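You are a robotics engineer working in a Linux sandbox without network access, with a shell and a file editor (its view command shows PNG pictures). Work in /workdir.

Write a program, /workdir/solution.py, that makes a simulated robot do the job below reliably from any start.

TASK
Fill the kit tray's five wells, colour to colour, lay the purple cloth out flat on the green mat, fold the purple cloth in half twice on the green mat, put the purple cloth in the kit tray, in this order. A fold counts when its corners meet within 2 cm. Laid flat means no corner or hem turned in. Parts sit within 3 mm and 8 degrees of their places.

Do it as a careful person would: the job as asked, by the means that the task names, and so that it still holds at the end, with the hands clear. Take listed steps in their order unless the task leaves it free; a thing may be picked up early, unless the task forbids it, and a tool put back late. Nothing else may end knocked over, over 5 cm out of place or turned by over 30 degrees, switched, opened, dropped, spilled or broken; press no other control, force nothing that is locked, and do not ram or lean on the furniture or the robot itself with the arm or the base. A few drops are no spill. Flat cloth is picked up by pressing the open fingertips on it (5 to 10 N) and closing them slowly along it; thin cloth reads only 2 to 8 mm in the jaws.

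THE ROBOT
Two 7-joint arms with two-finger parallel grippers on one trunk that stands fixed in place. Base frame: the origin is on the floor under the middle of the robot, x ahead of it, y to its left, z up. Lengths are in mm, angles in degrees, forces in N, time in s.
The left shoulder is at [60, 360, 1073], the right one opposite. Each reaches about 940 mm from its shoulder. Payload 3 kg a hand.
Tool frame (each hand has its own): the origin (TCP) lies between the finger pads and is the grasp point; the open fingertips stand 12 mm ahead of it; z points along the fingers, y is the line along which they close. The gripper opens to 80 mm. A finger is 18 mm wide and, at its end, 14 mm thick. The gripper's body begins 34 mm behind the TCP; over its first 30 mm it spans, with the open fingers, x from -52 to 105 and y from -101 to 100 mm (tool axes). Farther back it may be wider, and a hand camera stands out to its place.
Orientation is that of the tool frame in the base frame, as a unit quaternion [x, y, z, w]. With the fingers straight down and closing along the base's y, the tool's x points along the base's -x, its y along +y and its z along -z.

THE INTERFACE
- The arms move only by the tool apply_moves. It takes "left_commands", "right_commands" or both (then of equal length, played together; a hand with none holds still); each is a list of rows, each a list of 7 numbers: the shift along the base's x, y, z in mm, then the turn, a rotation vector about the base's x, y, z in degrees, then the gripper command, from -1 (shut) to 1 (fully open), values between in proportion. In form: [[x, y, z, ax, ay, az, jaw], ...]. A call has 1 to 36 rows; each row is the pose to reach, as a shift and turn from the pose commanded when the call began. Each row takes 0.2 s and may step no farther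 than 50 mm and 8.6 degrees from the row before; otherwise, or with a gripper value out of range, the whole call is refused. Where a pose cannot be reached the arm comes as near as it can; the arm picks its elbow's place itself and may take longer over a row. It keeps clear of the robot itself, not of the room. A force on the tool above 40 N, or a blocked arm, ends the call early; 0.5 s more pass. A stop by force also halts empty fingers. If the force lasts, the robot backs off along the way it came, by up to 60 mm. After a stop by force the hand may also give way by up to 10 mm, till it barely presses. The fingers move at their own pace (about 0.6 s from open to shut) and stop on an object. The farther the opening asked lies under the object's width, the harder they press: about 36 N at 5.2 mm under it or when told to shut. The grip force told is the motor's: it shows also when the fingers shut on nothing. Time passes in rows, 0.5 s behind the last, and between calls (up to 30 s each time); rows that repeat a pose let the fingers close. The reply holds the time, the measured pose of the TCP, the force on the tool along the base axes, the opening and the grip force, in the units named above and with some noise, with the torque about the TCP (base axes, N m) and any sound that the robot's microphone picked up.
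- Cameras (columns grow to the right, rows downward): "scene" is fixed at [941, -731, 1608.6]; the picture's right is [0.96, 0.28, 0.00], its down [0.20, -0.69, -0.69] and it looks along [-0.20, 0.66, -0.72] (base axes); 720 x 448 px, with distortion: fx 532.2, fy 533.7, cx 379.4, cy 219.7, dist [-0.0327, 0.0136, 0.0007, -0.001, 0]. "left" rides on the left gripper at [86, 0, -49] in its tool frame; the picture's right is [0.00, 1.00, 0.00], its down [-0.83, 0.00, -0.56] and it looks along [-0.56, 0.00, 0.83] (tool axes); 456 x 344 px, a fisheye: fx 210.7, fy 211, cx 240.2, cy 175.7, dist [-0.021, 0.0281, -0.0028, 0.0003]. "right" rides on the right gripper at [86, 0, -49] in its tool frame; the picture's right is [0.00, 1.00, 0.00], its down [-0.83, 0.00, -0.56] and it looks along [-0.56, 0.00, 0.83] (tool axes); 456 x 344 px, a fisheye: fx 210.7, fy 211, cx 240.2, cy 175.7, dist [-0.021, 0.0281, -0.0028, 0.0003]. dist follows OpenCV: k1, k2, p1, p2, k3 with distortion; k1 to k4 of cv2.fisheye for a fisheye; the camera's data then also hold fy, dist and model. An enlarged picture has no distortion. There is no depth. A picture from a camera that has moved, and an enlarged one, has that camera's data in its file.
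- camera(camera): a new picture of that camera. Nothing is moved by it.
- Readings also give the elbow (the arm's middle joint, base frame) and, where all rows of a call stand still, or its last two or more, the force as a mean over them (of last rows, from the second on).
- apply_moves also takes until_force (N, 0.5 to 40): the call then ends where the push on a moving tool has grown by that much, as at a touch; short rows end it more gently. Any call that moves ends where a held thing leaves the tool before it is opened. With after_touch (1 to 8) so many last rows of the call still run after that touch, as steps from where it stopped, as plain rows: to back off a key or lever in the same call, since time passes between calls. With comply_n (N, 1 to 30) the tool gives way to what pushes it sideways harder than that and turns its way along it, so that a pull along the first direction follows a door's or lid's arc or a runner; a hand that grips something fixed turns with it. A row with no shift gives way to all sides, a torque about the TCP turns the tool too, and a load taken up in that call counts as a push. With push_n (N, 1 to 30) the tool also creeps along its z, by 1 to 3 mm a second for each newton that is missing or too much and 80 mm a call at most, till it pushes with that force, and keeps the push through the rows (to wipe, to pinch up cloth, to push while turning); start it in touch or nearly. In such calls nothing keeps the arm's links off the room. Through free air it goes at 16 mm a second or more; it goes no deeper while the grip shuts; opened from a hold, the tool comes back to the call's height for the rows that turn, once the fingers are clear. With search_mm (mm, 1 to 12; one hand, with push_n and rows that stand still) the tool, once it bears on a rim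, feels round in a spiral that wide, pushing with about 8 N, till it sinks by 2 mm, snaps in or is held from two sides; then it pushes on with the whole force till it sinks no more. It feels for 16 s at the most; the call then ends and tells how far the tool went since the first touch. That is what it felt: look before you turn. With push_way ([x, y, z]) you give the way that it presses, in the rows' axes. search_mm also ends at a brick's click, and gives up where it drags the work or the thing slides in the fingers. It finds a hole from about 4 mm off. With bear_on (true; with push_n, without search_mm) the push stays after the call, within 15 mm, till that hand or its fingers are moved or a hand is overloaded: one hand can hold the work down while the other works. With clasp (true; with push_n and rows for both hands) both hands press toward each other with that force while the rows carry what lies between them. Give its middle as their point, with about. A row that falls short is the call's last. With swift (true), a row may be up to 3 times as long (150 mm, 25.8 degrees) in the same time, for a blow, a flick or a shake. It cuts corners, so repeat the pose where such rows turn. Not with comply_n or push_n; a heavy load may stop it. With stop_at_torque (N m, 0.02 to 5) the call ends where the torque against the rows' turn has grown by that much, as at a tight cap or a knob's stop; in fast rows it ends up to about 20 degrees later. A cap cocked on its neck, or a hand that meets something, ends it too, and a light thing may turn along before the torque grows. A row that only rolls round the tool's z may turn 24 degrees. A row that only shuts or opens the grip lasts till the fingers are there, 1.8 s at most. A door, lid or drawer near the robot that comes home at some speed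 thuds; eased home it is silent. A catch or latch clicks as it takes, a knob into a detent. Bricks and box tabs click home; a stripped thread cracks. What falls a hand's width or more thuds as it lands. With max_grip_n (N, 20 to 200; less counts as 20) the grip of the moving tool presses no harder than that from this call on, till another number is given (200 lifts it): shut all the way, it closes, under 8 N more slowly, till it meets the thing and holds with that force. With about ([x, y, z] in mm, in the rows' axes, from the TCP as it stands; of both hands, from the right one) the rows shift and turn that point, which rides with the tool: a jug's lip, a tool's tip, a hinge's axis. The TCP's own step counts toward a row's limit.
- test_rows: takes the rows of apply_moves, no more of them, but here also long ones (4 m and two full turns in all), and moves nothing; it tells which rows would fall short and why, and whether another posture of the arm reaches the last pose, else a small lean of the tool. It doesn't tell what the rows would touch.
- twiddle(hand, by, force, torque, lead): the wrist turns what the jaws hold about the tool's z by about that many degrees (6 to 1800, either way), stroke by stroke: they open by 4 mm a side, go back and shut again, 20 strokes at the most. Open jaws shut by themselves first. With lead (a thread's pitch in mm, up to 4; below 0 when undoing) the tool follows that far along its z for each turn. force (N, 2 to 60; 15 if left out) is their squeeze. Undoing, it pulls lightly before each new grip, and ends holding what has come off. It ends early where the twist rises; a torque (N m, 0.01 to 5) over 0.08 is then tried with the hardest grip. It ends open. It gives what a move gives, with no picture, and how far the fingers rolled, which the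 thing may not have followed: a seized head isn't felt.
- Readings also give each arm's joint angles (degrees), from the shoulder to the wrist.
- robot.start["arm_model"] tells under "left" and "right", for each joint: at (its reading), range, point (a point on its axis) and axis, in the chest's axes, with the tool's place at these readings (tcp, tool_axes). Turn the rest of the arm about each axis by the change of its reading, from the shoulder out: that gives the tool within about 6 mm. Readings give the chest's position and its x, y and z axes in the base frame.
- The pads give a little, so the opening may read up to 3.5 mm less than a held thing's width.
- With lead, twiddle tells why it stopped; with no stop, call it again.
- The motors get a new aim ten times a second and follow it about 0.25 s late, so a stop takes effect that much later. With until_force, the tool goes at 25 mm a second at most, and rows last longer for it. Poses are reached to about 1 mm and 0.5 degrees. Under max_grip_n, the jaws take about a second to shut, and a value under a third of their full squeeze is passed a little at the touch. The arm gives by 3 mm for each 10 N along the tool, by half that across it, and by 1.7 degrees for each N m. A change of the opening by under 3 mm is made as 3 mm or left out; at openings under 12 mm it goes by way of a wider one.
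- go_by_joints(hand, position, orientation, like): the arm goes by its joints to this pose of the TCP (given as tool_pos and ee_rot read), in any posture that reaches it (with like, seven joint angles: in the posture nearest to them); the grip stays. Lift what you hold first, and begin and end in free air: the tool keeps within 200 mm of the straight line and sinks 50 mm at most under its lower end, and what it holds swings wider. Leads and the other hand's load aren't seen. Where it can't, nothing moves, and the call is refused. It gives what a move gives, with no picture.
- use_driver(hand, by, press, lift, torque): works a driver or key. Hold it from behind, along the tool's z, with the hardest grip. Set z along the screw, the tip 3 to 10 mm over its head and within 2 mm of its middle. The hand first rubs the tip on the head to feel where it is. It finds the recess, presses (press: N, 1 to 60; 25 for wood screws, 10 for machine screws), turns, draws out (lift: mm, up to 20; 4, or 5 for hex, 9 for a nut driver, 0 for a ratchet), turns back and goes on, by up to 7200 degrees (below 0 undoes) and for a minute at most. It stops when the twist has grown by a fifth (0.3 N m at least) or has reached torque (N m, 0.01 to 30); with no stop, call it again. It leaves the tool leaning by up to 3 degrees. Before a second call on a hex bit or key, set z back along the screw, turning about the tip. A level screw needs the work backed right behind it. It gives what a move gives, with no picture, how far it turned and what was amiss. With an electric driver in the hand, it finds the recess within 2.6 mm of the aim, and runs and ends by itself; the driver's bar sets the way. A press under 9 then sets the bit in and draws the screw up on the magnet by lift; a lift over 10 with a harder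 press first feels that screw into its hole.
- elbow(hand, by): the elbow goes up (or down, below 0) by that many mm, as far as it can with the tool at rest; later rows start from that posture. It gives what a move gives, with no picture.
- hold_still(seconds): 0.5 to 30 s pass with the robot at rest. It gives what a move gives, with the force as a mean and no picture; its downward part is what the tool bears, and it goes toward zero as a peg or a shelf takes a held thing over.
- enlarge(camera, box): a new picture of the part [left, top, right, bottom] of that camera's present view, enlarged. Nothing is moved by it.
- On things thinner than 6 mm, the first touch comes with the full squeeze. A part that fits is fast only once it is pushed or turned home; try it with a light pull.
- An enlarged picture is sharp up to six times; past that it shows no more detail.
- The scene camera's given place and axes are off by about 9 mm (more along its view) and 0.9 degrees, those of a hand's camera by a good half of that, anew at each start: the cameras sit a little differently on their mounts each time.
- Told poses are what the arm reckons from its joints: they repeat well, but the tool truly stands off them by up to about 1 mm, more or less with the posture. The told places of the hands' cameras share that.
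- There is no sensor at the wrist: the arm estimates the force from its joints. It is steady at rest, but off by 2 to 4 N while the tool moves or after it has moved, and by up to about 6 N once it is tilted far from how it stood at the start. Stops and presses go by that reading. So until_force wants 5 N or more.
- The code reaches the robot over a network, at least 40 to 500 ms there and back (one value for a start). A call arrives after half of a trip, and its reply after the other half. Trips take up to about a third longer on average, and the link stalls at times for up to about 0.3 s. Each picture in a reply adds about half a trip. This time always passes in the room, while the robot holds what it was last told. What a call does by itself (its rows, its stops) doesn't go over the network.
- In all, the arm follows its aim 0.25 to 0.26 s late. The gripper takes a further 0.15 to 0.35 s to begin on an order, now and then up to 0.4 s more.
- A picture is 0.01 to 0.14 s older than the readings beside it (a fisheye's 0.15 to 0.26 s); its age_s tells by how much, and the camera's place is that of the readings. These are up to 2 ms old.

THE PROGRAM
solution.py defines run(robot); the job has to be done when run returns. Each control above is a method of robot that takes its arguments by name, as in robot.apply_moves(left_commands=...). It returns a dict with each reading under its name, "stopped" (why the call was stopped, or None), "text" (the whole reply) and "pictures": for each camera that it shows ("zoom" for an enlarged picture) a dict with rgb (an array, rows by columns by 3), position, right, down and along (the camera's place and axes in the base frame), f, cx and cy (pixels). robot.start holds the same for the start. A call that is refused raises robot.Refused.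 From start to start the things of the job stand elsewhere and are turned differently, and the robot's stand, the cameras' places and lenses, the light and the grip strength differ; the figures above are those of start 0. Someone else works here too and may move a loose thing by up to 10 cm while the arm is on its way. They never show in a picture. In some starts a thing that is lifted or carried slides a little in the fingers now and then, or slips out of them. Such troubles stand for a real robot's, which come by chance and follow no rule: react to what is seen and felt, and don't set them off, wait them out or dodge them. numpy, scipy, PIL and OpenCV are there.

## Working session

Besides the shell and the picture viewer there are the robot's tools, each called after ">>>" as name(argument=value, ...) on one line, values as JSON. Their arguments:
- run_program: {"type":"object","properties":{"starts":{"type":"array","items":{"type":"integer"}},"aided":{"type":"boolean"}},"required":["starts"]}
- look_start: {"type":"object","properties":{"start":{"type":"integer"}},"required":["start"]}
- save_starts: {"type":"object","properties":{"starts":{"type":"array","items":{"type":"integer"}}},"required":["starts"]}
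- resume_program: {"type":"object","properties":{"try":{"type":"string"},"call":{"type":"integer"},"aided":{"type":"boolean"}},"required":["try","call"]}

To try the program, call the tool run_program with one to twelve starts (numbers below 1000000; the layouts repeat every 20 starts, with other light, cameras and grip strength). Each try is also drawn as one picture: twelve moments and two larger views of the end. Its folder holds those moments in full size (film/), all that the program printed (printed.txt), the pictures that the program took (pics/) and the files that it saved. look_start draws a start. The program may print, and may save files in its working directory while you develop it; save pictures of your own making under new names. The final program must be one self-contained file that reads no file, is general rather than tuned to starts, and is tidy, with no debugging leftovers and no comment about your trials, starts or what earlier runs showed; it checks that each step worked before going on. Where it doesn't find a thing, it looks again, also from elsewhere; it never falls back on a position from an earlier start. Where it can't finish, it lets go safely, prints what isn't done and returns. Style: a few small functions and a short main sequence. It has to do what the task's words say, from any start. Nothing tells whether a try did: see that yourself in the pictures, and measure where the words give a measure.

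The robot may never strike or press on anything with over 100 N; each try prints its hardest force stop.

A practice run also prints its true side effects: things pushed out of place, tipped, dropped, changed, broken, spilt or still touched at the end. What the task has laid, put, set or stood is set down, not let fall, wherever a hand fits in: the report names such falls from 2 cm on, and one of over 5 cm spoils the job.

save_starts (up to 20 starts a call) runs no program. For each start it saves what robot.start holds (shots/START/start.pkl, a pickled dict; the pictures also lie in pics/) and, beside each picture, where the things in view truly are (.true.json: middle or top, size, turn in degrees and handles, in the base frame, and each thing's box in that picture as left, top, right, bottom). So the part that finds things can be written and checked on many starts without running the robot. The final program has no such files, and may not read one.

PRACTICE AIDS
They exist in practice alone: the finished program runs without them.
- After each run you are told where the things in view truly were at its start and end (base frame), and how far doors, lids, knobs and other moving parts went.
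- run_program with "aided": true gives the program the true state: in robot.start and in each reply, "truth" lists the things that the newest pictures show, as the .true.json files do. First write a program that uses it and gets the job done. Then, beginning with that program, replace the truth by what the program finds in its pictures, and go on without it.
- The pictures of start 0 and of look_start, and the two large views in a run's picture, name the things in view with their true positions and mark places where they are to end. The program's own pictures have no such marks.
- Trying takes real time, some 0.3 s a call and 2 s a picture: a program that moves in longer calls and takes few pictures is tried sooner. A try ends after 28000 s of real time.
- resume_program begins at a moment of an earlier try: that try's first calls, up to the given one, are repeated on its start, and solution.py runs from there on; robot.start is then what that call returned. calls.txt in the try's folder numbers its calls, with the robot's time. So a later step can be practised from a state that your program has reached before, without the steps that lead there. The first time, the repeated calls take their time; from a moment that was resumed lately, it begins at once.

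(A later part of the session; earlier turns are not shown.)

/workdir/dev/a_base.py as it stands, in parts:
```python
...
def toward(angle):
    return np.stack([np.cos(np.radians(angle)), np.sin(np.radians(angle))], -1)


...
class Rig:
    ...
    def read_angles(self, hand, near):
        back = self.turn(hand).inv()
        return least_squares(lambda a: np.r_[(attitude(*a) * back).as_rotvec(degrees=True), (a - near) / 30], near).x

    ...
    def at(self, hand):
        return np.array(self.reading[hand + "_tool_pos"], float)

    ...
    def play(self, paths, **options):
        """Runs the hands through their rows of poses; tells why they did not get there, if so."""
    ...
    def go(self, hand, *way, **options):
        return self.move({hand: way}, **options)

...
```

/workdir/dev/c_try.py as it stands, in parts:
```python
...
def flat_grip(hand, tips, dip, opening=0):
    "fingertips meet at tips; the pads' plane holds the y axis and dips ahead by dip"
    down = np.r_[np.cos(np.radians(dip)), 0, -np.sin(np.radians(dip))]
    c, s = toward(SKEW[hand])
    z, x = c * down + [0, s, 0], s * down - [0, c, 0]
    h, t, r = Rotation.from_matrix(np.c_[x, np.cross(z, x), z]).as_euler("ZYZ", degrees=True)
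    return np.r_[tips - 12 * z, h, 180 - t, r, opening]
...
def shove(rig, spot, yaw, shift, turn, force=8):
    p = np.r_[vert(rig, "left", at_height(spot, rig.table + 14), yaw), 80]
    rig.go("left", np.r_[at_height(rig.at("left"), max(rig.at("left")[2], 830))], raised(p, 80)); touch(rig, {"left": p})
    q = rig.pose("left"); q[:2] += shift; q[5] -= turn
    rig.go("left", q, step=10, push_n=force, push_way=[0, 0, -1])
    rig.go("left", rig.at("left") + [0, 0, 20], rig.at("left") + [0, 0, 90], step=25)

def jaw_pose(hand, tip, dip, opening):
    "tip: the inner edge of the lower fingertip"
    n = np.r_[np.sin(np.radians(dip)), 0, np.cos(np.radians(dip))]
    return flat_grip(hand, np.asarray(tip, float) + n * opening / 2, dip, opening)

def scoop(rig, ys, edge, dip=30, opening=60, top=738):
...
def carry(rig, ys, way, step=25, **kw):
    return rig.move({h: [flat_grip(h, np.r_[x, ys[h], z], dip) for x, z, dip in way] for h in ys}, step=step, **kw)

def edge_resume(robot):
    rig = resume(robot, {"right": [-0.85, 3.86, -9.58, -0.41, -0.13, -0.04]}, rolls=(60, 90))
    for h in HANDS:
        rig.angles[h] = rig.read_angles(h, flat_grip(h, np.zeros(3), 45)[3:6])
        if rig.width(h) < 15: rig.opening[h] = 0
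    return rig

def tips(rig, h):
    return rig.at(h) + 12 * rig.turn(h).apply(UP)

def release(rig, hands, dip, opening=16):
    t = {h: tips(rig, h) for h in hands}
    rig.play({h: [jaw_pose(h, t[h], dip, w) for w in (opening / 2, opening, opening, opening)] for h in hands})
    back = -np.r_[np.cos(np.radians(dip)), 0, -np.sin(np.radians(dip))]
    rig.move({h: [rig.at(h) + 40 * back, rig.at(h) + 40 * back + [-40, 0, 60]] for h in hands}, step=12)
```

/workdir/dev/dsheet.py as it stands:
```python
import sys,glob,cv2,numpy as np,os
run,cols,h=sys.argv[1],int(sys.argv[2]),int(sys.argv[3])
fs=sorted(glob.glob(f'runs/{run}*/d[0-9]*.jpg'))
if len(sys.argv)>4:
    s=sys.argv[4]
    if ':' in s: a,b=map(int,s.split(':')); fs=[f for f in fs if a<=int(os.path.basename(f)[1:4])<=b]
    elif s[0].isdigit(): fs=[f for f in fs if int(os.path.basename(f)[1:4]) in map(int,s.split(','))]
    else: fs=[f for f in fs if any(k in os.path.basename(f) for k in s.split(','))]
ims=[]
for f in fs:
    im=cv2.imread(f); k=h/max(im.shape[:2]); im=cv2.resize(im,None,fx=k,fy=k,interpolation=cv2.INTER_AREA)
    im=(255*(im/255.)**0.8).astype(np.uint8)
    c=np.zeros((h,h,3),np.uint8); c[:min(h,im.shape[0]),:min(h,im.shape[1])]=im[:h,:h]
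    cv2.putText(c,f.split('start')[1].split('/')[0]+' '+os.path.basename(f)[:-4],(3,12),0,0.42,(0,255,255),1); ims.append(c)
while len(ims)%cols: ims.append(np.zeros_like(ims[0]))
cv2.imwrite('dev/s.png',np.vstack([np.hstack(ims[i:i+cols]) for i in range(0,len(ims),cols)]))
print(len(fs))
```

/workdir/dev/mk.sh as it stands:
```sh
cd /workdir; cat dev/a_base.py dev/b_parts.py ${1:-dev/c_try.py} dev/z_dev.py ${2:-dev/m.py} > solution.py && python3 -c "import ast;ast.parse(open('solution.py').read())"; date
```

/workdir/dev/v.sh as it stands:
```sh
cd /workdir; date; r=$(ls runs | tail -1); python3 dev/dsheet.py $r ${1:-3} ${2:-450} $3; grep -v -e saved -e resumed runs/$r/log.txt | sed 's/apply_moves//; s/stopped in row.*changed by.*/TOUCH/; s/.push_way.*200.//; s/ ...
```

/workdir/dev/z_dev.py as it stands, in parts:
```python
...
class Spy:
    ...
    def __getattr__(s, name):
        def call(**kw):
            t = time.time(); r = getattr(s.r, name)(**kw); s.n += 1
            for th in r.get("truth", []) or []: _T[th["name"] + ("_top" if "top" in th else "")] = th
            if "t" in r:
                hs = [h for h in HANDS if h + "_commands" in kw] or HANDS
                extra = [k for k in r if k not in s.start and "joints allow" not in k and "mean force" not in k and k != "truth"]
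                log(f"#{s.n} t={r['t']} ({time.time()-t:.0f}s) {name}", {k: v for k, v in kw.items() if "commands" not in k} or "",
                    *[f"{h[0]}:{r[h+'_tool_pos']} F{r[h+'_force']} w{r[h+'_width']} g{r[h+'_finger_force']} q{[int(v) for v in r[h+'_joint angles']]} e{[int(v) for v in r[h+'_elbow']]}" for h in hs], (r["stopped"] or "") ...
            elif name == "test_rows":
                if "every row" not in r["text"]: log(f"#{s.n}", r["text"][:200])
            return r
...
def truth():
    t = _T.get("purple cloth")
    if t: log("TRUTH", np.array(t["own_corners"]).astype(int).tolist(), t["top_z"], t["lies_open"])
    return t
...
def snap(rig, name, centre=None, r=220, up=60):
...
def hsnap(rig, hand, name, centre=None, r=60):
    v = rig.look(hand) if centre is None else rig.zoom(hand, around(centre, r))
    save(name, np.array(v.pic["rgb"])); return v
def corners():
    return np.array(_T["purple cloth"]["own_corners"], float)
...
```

```bash
cd /workdir && sh dev/v.sh 4 400 1:99 160 | grep -v go_by;  tail -1 runs/046_start0/calls.txt
```

```text
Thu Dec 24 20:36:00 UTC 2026
9
TRUTH [[510,66,753],[512,353,747],[799,342,747],[796,57,756]] 756 0.96
#3   l:[486,338,1046] w1.9 r:[486,80.8,1046] w1.9  
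#4   l:[728,337,944] w1.9 r:[728,81.1,946] w1.9  
TRUTH [[727,66,953],[729,353,944],[622,348,741],[621,55,741]] 953 0.41
#7   l:[724,337,890] w1.9 r:[722,81.7,891] w1.9  
TRUTH [[722,66,898],[724,353,890],[622,348,741],[621,55,741]] 898 0.49
#10   l:[643,330,784] w1.9 r:[650,75.0,786] w1.9 stopped in row 16 (left hand): the force on the tool passed its limit at 40 N (the reading {'stops so far': '1,
TRUTH [[647,59,791],[645,344,784],[622,348,741],[621,55,741]] 791 0.53
#12   l:[648,329,789] w15.9 r:[656,73.8,791] w15.9  {'stops so far': '1,the hardest at 40 N'}
#13   l:[580,330,878] w15.9 r:[587,73.5,879] w15.9  {'stops so far': '1,the hardest at 40 N'}
TRUTH [[630,56,745],[623,350,742],[622,348,741],[621,55,741]] 754 0.53
#15   r:[470,-99.1,900] w15.9  {'stops so far': '1,the hardest at 40 N'}
#16o_by_joints {'hand': 'left','position': [600,250,900],'orientation': [1.0,-9.71445146547012e-17,6.000274809391627e-17,1.2209409397373438e-17],'like': [19,12,
#17   l:[692,203,834] w80.0  {'stops so far': '1,the hardest at 40 N'}
#18   l:[691,202,766] w80.0  {'stops so far': '1,the hardest at 40 N'}
#19  {'until_force': 5} l:[692,202,754] w80.0 TOUCH
#20  {'push_n': 8,'push_way': [0,0,-1]} l:[700,150,754] w80.0  {'stops so far': '1,the hardest at 40 N'}
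#21   l:[699,150,841] w80.0  {'stops so far': '1,the hardest at 40 N'}
TRUTH [[846,86,746],[552,88,742],[553,86,741],[846,76,741]] 754 0.5
#23   l:[663,152,833] w80.0  {'stops so far': '1,the hardest at 40 N'}
#24   l:[664,152,766] w80.0  {'stops so far': '1,the hardest at 40 N'}
#25  {'until_force': 5} l:[664,152,754] w80.0 TOUCH
#26  {'push_n': 8,'push_way': [0,0,-1]} l:[617,149,754] w79.9  {'stops so far': '1,the hardest at 40 N'}
#27   l:[616,149,840] w80.0  {'stops so far': '1,the hardest at 40 N'}
#28   l:[649,400,950] w80.0  {'stops so far': '1,the hardest at 40 N'}
TRUTH [[801,87,746],[508,82,733],[516,80,727],[802,77,741]] 754 0.5
#30o_by_joints {'hand': 'right','position': [4762792206135784,145,859984848098349],'orientation': [-0.6532814824381882,0.6532814824381883,-0.2705980500730985,0.
#31   r:[528,145,740] w58.9  {'stops so far': '1,the hardest at 40 N'}
#32   r:[529,144,769] w58.9  {'stops so far': '1,the hardest at 40 N'}
#34  {'max_grip_n': 200} r:[516,146,750] w2.8  {'stops so far': '1,the hardest at 40 N'}
TRUTH [[801,87,746],[505,84,745],[506,83,737],[802,77,741]] 757 0.5
228 365.9 s camera
```

View /workdir/dev/s.png

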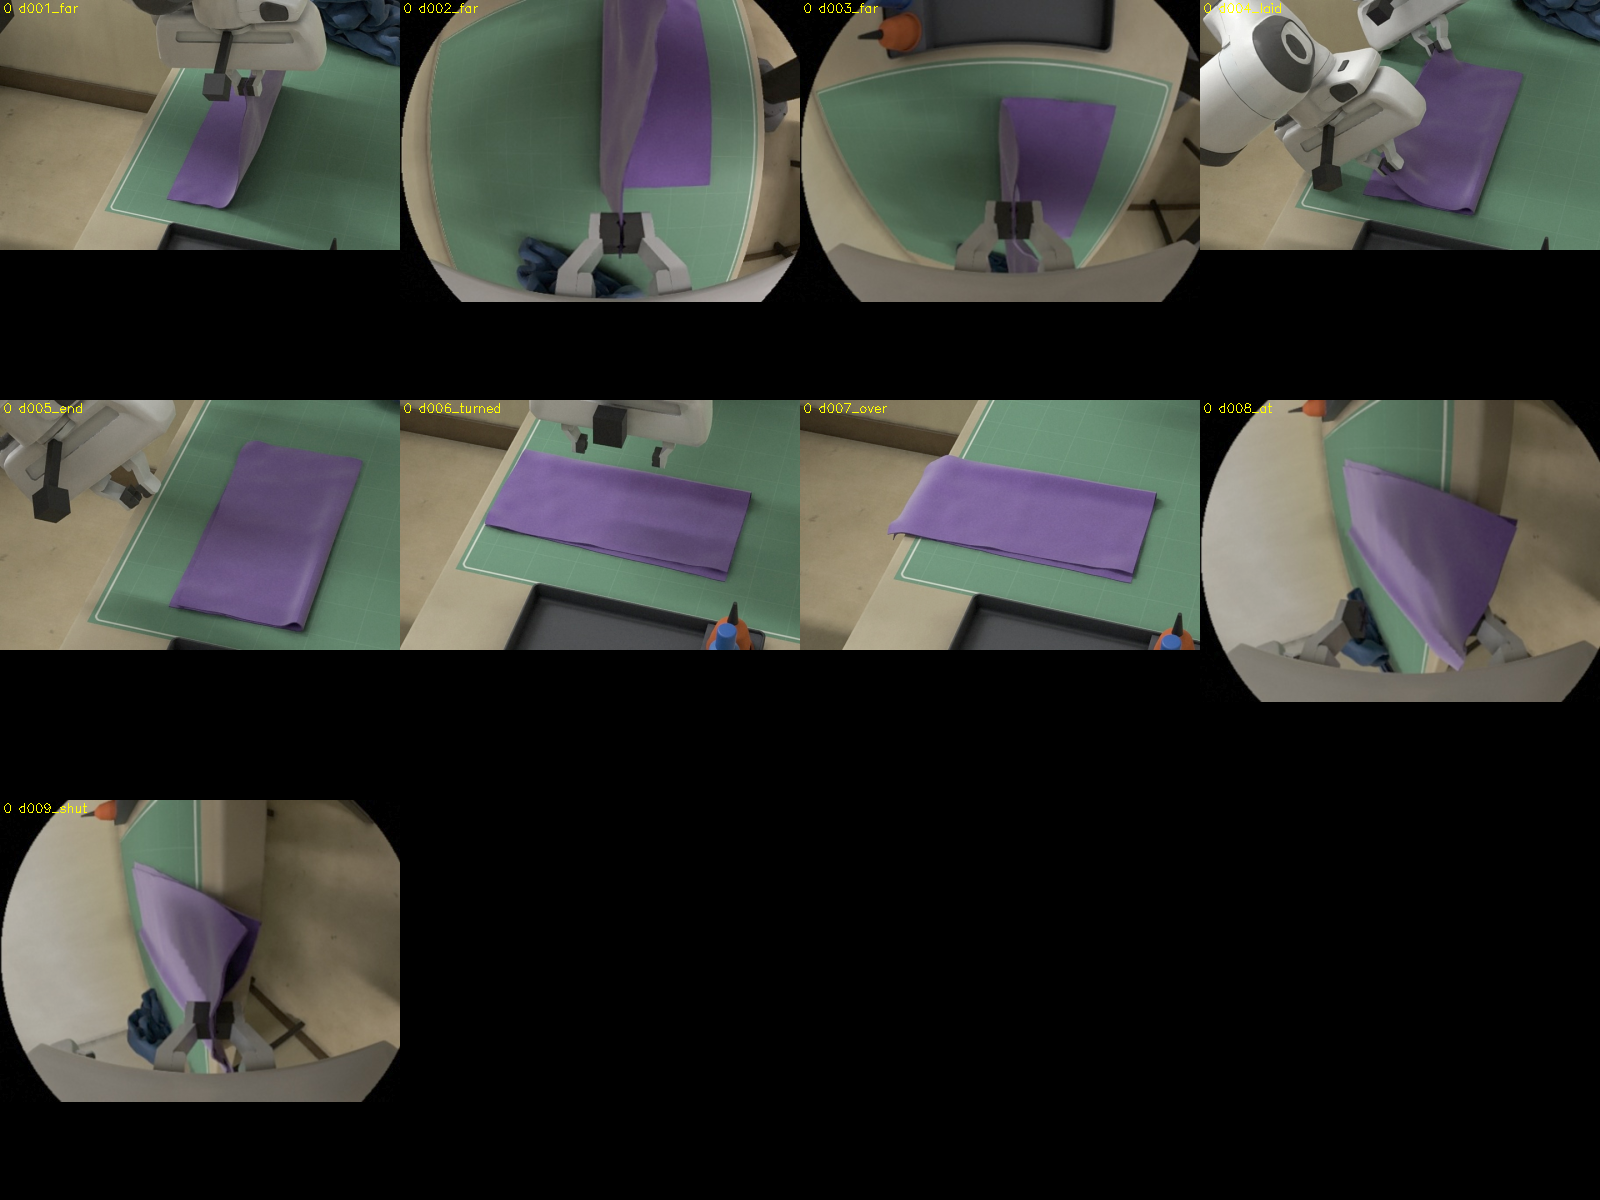

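```bash
cd /workdir && sed -i 's/k not in s.start and "joints allow" not in k/k not in s.start and "stops so far" not in k and "joints allow" not in k/' dev/z_dev.py && cat > dev/m.py <<'E'
def run(robot):
    rig = edge_resume(robot); truth()
    rig.angles["left"] = rig.read_angles("left", np.array([0, 0, 90.]))
    t = tips(rig, "right"); ys = {"right": t[1]}; over = 21
    carry(rig, ys, [(520, 800, 45), (505, 950, 70), (490, 1040, 80)], rest=2)
    snap(rig, "up", [540, 150], 120, 300)
    carry(rig, ys, [(490, 960, 80), (600, 935, 80), (715, 935, 72), (712, 885, 72)], step=20, rest=2)
    snap(rig, "far", [650, 150], 130, 100)
    hsnap(rig, "right", "far"); c = corners()
    goal = np.r_[(c[0][0] + c[3][0]) / 2 + over + 7, ys["right"] + (c[0][1] + c[3][1] - c[1][1] - c[2][1]) / 2]
    rig.go("right", *[flat_grip("right", np.r_[goal + [dx, 0], z], dip) for dx, z, dip in ((70, 840, 68), (30, 800, 62), (7, 777, 62), (0, 765, 62))], step=15, rest=2)
    snap(rig, "laid", [680, 150], 110, 60)
    release(rig, ["right"], 62)
    rig.go("right", [470, -100, 900])
    snap(rig, "end", [680, 150], 100, 30)
    c = corners()[:, :2]; spot = c.mean(0) + [65, 70]
    shove(rig, spot, -180, np.array([506 + 65, 110]) - spot, 0)
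    rig.go("left", [650, 400, 950])
    snap(rig, "over", [580, 110], 100, 30)
    scoop(rig, {"right": 110}, 530)
    carry(rig, {"right": 110}, [(520, 800, 40), (520, 930, 55)], rest=2)
    snap(rig, "up", [560, 110], 120, 200)
    ys = {"right": -110}
    carry(rig, ys, [(760, 930, 55), (770, 880, 55)], rest=2)
    snap(rig, "above", [750, -110], 120, 150)
    carry(rig, ys, [(745, 835, 60), (705, 790, 65), (688, 772, 68)], step=12, rest=2)
    snap(rig, "in", [750, -110], 120, 60)
    t = tips(rig, "right")
    rig.play({"right": [jaw_pose("right", t, 68, w) for w in (10, 20, 20, 20)]})
    rig.go("right", rig.at("right") + [-15, 0, 40], rig.at("right") + [-150, -150, 200], step=15)
    snap(rig, "done", [750, -110], 120, 60)
E
sh dev/mk.sh
```

```text
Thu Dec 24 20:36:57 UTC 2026
```

>>> resume_program(try="046_start0", call=228, aided=true)

```text
start 0: the program ran to its end; ended at 429 s after 36 calls; force stops 1, the hardest at 40 N; side effects: none; picture: runs/047_start0/film.png
truly, at the start (base frame, mm): air bulb middle [661.0, -312.0, 784.0], turned -93.0 degrees; pocket spray middle [574.0, -82.0, 790.0], turned -85.0 degrees; gel pot middle [602.0, -9.0, 763.0], turned -107.0 degrees; key brush middle [567.0, -243.0, 781.0], turned -90.0 degrees; lens pen middle [606.0, -135.0, 773.0], turned -105.0 degrees; purple cloth middle [796.0, -354.0, 760.0], its own corners [[742.0, -428.0, 742.0], [810.0, -381.0, 741.0], [921.0, -359.0, 741.0], [690.0, -273.0, 741.0]], 31% lying open; green mat top [885.0, 360.0, 740.0], turned -90.0 degrees; kit tray top [745.0, -110.0, 744.0], turned -90.0 degrees; kit tray middle [776.0, -110.0, 753.0], turned -90.0 degrees; portable drive middle [660.0, -510.0, 748.0], turned -86.0 degrees
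truly, at the end (base frame, mm): air bulb middle [871.0, -35.0, 788.0], turned -46.0 degrees; pocket spray middle [871.0, -82.0, 794.0], turned -65.0 degrees; gel pot middle [872.0, -123.0, 767.0], turned -28.0 degrees; key brush middle [871.0, -164.0, 785.0], turned -50.0 degrees; lens pen middle [871.0, -196.0, 777.0], turned -117.0 degrees; purple cloth middle [707.0, -109.0, 764.0], its own corners [[629.0, -138.0, 776.0], [652.0, -170.0, 767.0], [643.0, -160.0, 773.0], [642.0, -164.0, 780.0]], 20% lying open; green mat top [885.0, 360.0, 740.0], turned -90.0 degrees; kit tray top [745.0, -110.0, 744.0], turned -90.0 degrees; blue t-shirt middle [804.0, 554.0, 786.0], its own corners (two of the hem, then the upper outer ends) [[902.0, 510.0, 742.0], [870.0, 529.0, 741.0], [901.0, 593.0, 770.0], [900.0, 579.0, 744.0]], the middle of its top edge [745.0, 575.0, 819.0], 12% lying open; portable drive middle [660.0, -510.0, 748.0], turned -86.0 degrees; kit tray middle [776.0, -110.0, 753.0], turned -90.0 degrees; usb hub middle [800.0, -510.0, 749.0], turned -95.0 degrees
```

```bash
cd /workdir && sh dev/v.sh 4 400 1:99 160 | grep -v go_by;  tail -1 runs/047_start0/calls.txt
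```

```text
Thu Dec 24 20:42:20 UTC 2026
12
TRUTH [[801,87,746],[505,84,744],[506,83,739],[802,77,741]] 757 0.5
#3   r:[485,145,1046] w2.8  
TRUTH [[477,95,758],[479,82,1051],[457,90,1045],[468,117,755]] 1057 0.06
#6   r:[708,144,895] w2.8  
TRUTH [[603,73,741],[692,84,899],[668,106,886],[597,81,756]] 907 0.25
#9   r:[623,127,775] w2.8  
TRUTH [[603,73,741],[616,64,778],[614,63,769],[597,81,756]] 786 0.27
#11   r:[629,127,779] w15.7  
#12   r:[570,127,875] w15.7  
#13   r:[470,-99.5,899] w15.7  
TRUTH [[603,73,741],[612,59,743],[610,59,741],[595,78,742]] 763 0.28
#15   l:[670,137,834] w80.0  
#16   l:[669,137,766] w80.0  
#17  {'until_force': 5} l:[670,137,756] w80.0 TOUCH
#18  {'push_n': 8,'push_way': [0,0,-1]} l:[572,109,756] w80.0  
#19   l:[570,110,843] w80.0  
#20   l:[650,400,949] w80.0  
TRUTH [[507,46,730],[515,31,739],[516,32,732],[499,52,729]] 763 0.27
#22o_by_joints {'hand': 'right','position': [4762792206135784,110,859984848098349],'orientation': [-0.6532814824381882,0.6532814824381883,-0.2705980500730985,0.
#23   r:[527,109,739] w59.7  
#24   r:[528,110,770] w59.7  
#26  {'max_grip_n': 200} r:[515,110,749] w4.4  
TRUTH [[503,48,742],[512,33,743],[510,33,739],[496,53,748]] 763 0.27
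#28   r:[511,109,934] w4.1  
TRUTH [[470,100,917],[494,36,929],[485,41,928],[494,53,943]] 954 0.13
#30   r:[762,-110,889] w4.1  
TRUTH [[720,-124,871],[744,-182,882],[736,-178,882],[746,-167,897]] 909 0.13
#32   r:[683,-110,782] w4.1  
TRUTH [[649,-130,770],[667,-147,759],[656,-139,763],[654,-143,770]] 803 0.2
#34   r:[692,-109,787] w20.1  
#35   r:[543,-259,987] w20.1  
TRUTH [[629,-138,776],[652,-170,767],[643,-160,773],[642,-164,780]] 797 0.2
264 428.6 s enlarge
```

View /workdir/dev/s.png

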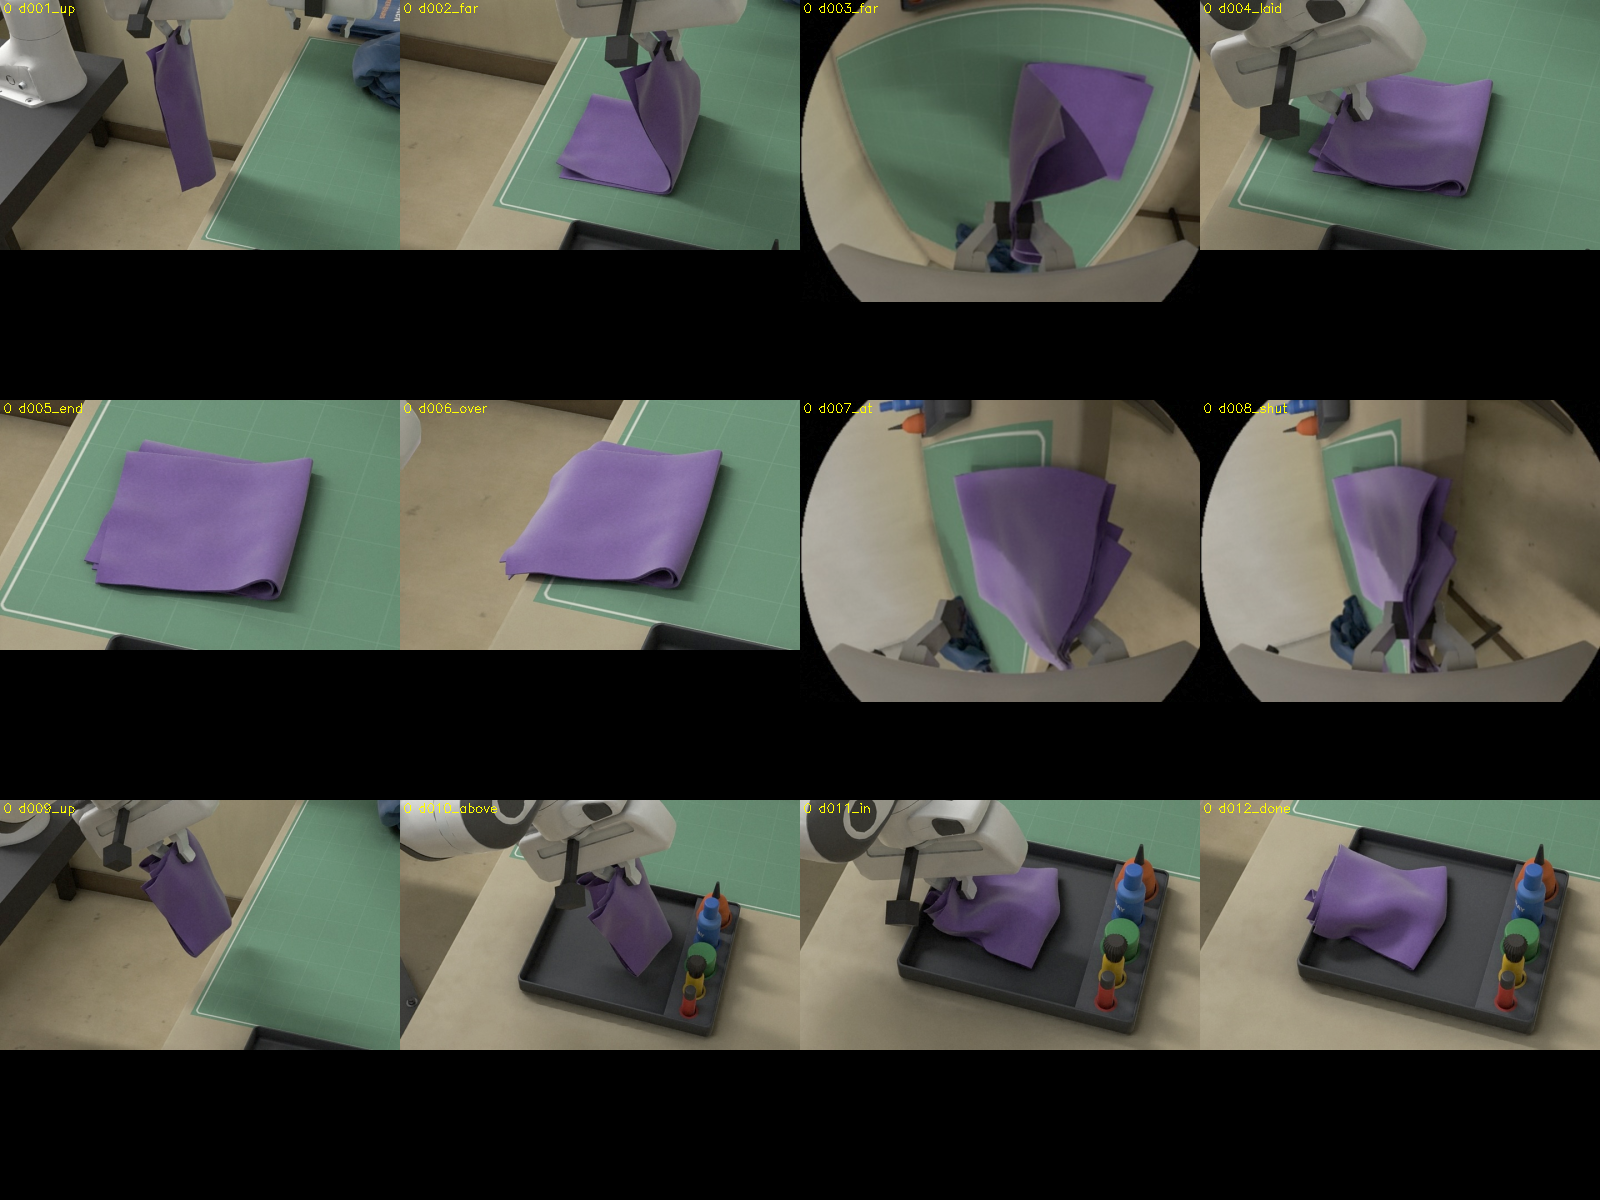

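```bash
cd /workdir && cat >> dev/c_try.py <<'E'

def turned(pose, about, heading):
    p = np.array(pose, float); r = Rotation.from_euler("z", heading, degrees=True)
    p[:3] = about + r.apply(p[:3] - about); p[3] += heading
    return p
E
cat > dev/m.py <<'E'
def run(robot):
    rig = edge_resume(robot); truth()
    rig.angles["left"] = rig.read_angles("left", np.array([0, 0, 90.]))
    t = tips(rig, "right"); ys = {"right": t[1]}; y0 = corners()[1:3, 1].mean()
    carry(rig, ys, [(522, 770, 50), (515, 810, 72), (505, 870, 85), (490, 1040, 88)], rest=2)
    snap(rig, "up", [540, 150], 120, 300)
    carry(rig, ys, [(490, 960, 88), (600, 935, 86), (690, 935, 80), (690, 885, 80)], step=20, rest=2)
    snap(rig, "far", [650, 150], 130, 100)
    hsnap(rig, "right", "far"); c = corners()
    goal = np.r_[(c[0][0] + c[3][0]) / 2 + 18, ys["right"] + (c[0][1] + c[3][1]) / 2 - y0]
    rig.go("right", *[flat_grip("right", np.r_[goal + [dx, 0], z], dip) for dx, z, dip in ((70, 840, 80), (30, 800, 72), (7, 777, 65), (0, 765, 62))], step=15, rest=2)
    release(rig, ["right"], 62)
    rig.go("right", [470, -100, 900])
    snap(rig, "end", [680, 150], 100, 30)
    c = corners()[:, :2]; spot = c.mean(0) + [70, 70]
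    shove(rig, spot, -180, np.array([498 + 99, 120]) - spot, -45)
    rig.go("left", [650, 400, 950])
    snap(rig, "over", [580, 110], 100, 30)
    y = corners()[:, 1].mean()
    scoop(rig, {"right": y}, 530)
    carry(rig, {"right": y}, [(522, 770, 50), (520, 810, 72), (520, 870, 85), (530, 1030, 88)], rest=2)
    snap(rig, "up", [560, 110], 120, 260)
    end = np.array([694., -161])
    G = lambda s, z, dip: turned(flat_grip("right", np.r_[end + s * toward(45), z], dip), np.r_[end + s * toward(45), z], 45)
    rig.go("right", G(150, 1030, 85), G(165, 945, 80), step=25, rest=2)
    snap(rig, "above", [750, -110], 120, 200)
    rig.go("right", G(140, 915, 80), G(85, 870, 80), step=12, rest=2)
    snap(rig, "half", [750, -110], 120, 100)
    rig.go("right", G(35, 815, 75), G(8, 780, 70), G(0, 767, 68), step=12, rest=2)
    snap(rig, "in", [750, -110], 120, 60)
    t = tips(rig, "right")
    rig.play({"right": [turned(jaw_pose("right", t, 68, w), t, 45) for w in (10, 20, 20, 20)]})
    rig.go("right", rig.at("right") + [-12, -12, 45], rig.at("right") + [-150, -150, 200], step=15)
    snap(rig, "done", [750, -110], 120, 60)
E
sh dev/mk.sh
```

```text
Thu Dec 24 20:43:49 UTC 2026
```

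>>> resume_program(try="046_start0", call=228, aided=true)

```text
start 0: the program ran to its end; ended at 433 s after 37 calls; force stops 0; side effects: none; picture: runs/048_start0/film.png
truly, at the start (base frame, mm): air bulb middle [661.0, -312.0, 784.0], turned -93.0 degrees; pocket spray middle [574.0, -82.0, 790.0], turned -85.0 degrees; gel pot middle [602.0, -9.0, 763.0], turned -107.0 degrees; key brush middle [567.0, -243.0, 781.0], turned -90.0 degrees; lens pen middle [606.0, -135.0, 773.0], turned -105.0 degrees; purple cloth middle [796.0, -354.0, 760.0], its own corners [[742.0, -428.0, 742.0], [810.0, -381.0, 741.0], [921.0, -359.0, 741.0], [690.0, -273.0, 741.0]], 31% lying open; green mat top [885.0, 360.0, 740.0], turned -90.0 degrees; kit tray top [745.0, -110.0, 744.0], turned -90.0 degrees; kit tray middle [776.0, -110.0, 753.0], turned -90.0 degrees; portable drive middle [660.0, -510.0, 748.0], turned -86.0 degrees
truly, at the end (base frame, mm): air bulb middle [871.0, -35.0, 788.0], turned -46.0 degrees; pocket spray middle [871.0, -82.0, 794.0], turned -65.0 degrees; gel pot middle [872.0, -123.0, 767.0], turned -28.0 degrees; key brush middle [871.0, -164.0, 785.0], turned -50.0 degrees; lens pen middle [871.0, -196.0, 777.0], turned -117.0 degrees; purple cloth middle [727.0, -118.0, 748.0], its own corners [[667.0, -197.0, 745.0], [663.0, -189.0, 750.0], [661.0, -190.0, 747.0], [662.0, -193.0, 746.0]], 27% lying open; green mat top [885.0, 360.0, 740.0], turned -90.0 degrees; kit tray top [745.0, -110.0, 744.0], turned -90.0 degrees; blue t-shirt middle [804.0, 554.0, 786.0], its own corners (two of the hem, then the upper outer ends) [[902.0, 510.0, 742.0], [870.0, 529.0, 741.0], [901.0, 593.0, 770.0], [900.0, 579.0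, 744.0]], the middle of its top edge [745.0, 575.0, 819.0], 12% lying open; portable drive middle [660.0, -510.0, 748.0], turned -86.0 degrees; kit tray middle [776.0, -110.0, 753.0], turned -90.0 degrees; usb hub middle [800.0, -510.0, 749.0], turned -95.0 degrees; flat mailing box left side middle [740.0, -601.0, 741.0], turned to 0.0 degrees (shut 90.0, open 0.0)
truly, parts that move: flat mailing box left side turns from 90 (shut) to 0 (open) degrees: 0 at the start, 0 to 0 on the way, 0 at the end
```

```bash
cd /workdir && Q=1 sh dev/v.sh 4 400 1:99 160 | grep -v -e go_by -e " l:";  tail -1 runs/048_start0/calls.txt
```

```text
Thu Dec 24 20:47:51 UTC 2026
12
TRUTH [[801,87,746],[505,84,744],[506,83,739],[802,77,741]] 757 0.5
#3   r:[487,145,1046] w2.8 q[-3,43,71,91,-42,75,-16] e[300,-296,1285]  
TRUTH [[485,84,759],[505,85,1049],[462,87,1048],[467,106,756]] 1057 0.06
#6   r:[688,145,896] w2.8 q[15,67,50,55,-56,69,-30] e[344,-217,1144]  
TRUTH [[573,71,741],[690,82,903],[654,96,892],[567,79,755]] 907 0.26
#9   r:[582,137,776] w2.8 q[13,58,39,91,-86,45,10] e[342,-238,1183]  
#10   r:[589,137,779] w15.7 q[13,59,39,90,-84,46,8] e[342,-238,1181]  
#11   r:[530,137,875] w15.7 q[8,44,47,103,-78,49,9] e[309,-261,1259]  
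#12   r:[469,-100,899] w15.7 q[-23,7,51,145,-77,18,9] e[169,-337,1379]  
TRUTH [[573,71,741],[566,72,745],[565,72,742],[566,77,741]] 762 0.26
TRUTH [[501,115,735],[496,120,740],[497,121,736],[501,124,736]] 762 0.27
#21o_by_joints {'hand': 'right','position': [4762792206135784,120,859984848098349],'orientation': [-0.6532814824381882,0.6532814824381883,-0.2705980500730985,0.
#22   r:[528,119,740] w59.7 q[23,56,33,105,-124,65,50] e[320,-198,1188]  
#23   r:[527,119,770] w59.7 q[22,52,34,107,-122,65,49] e[312,-204,1209]  
#25  {'max_grip_n': 200} r:[516,121,750] w5.6 q[23,55,34,107,-123,68,51] e[315,-197,1196]  
TRUTH [[504,116,755],[497,121,764],[498,122,761],[501,125,758]] 764 0.27
#27   r:[526,119,1035] w4.3 q[-6,45,71,90,-45,76,-19] e[312,-309,1275]  
TRUTH [[525,115,1051],[529,119,1059],[527,120,1057],[526,123,1052]] 1059 0.09
#29   r:[809,-46.2,956] w4.3 q[-6,70,64,51,-58,74,-95] e[375,-319,1145]  
TRUTH [[811,-53,970],[808,-48,980],[806,-48,977],[804,-46,972]] 980 0.1
#31   r:[753,-102,882] w4.3 q[-25,66,64,83,-62,59,-86] e[367,-422,1167]  
TRUTH [[755,-109,896],[752,-104,905],[750,-104,903],[748,-103,898]] 905 0.13
#33   r:[690,-163,778] w4.3 q[-40,68,56,105,-81,32,-75] e[342,-506,1145]  
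TRUTH [[689,-173,791],[685,-169,800],[684,-169,798],[683,-166,793]] 800 0.25
#35   r:[697,-157,781] w20.4 q[-38,68,57,104,-80,33,-76] e[346,-500,1145]  
#36   r:[546,-307,981] w20.4 q[-95,53,96,143,-61,42,-91] e[116,-615,1268]  
TRUTH [[667,-197,745],[663,-189,750],[661,-190,747],[662,-193,746]] 763 0.27
265 432.4 s enlarge
```

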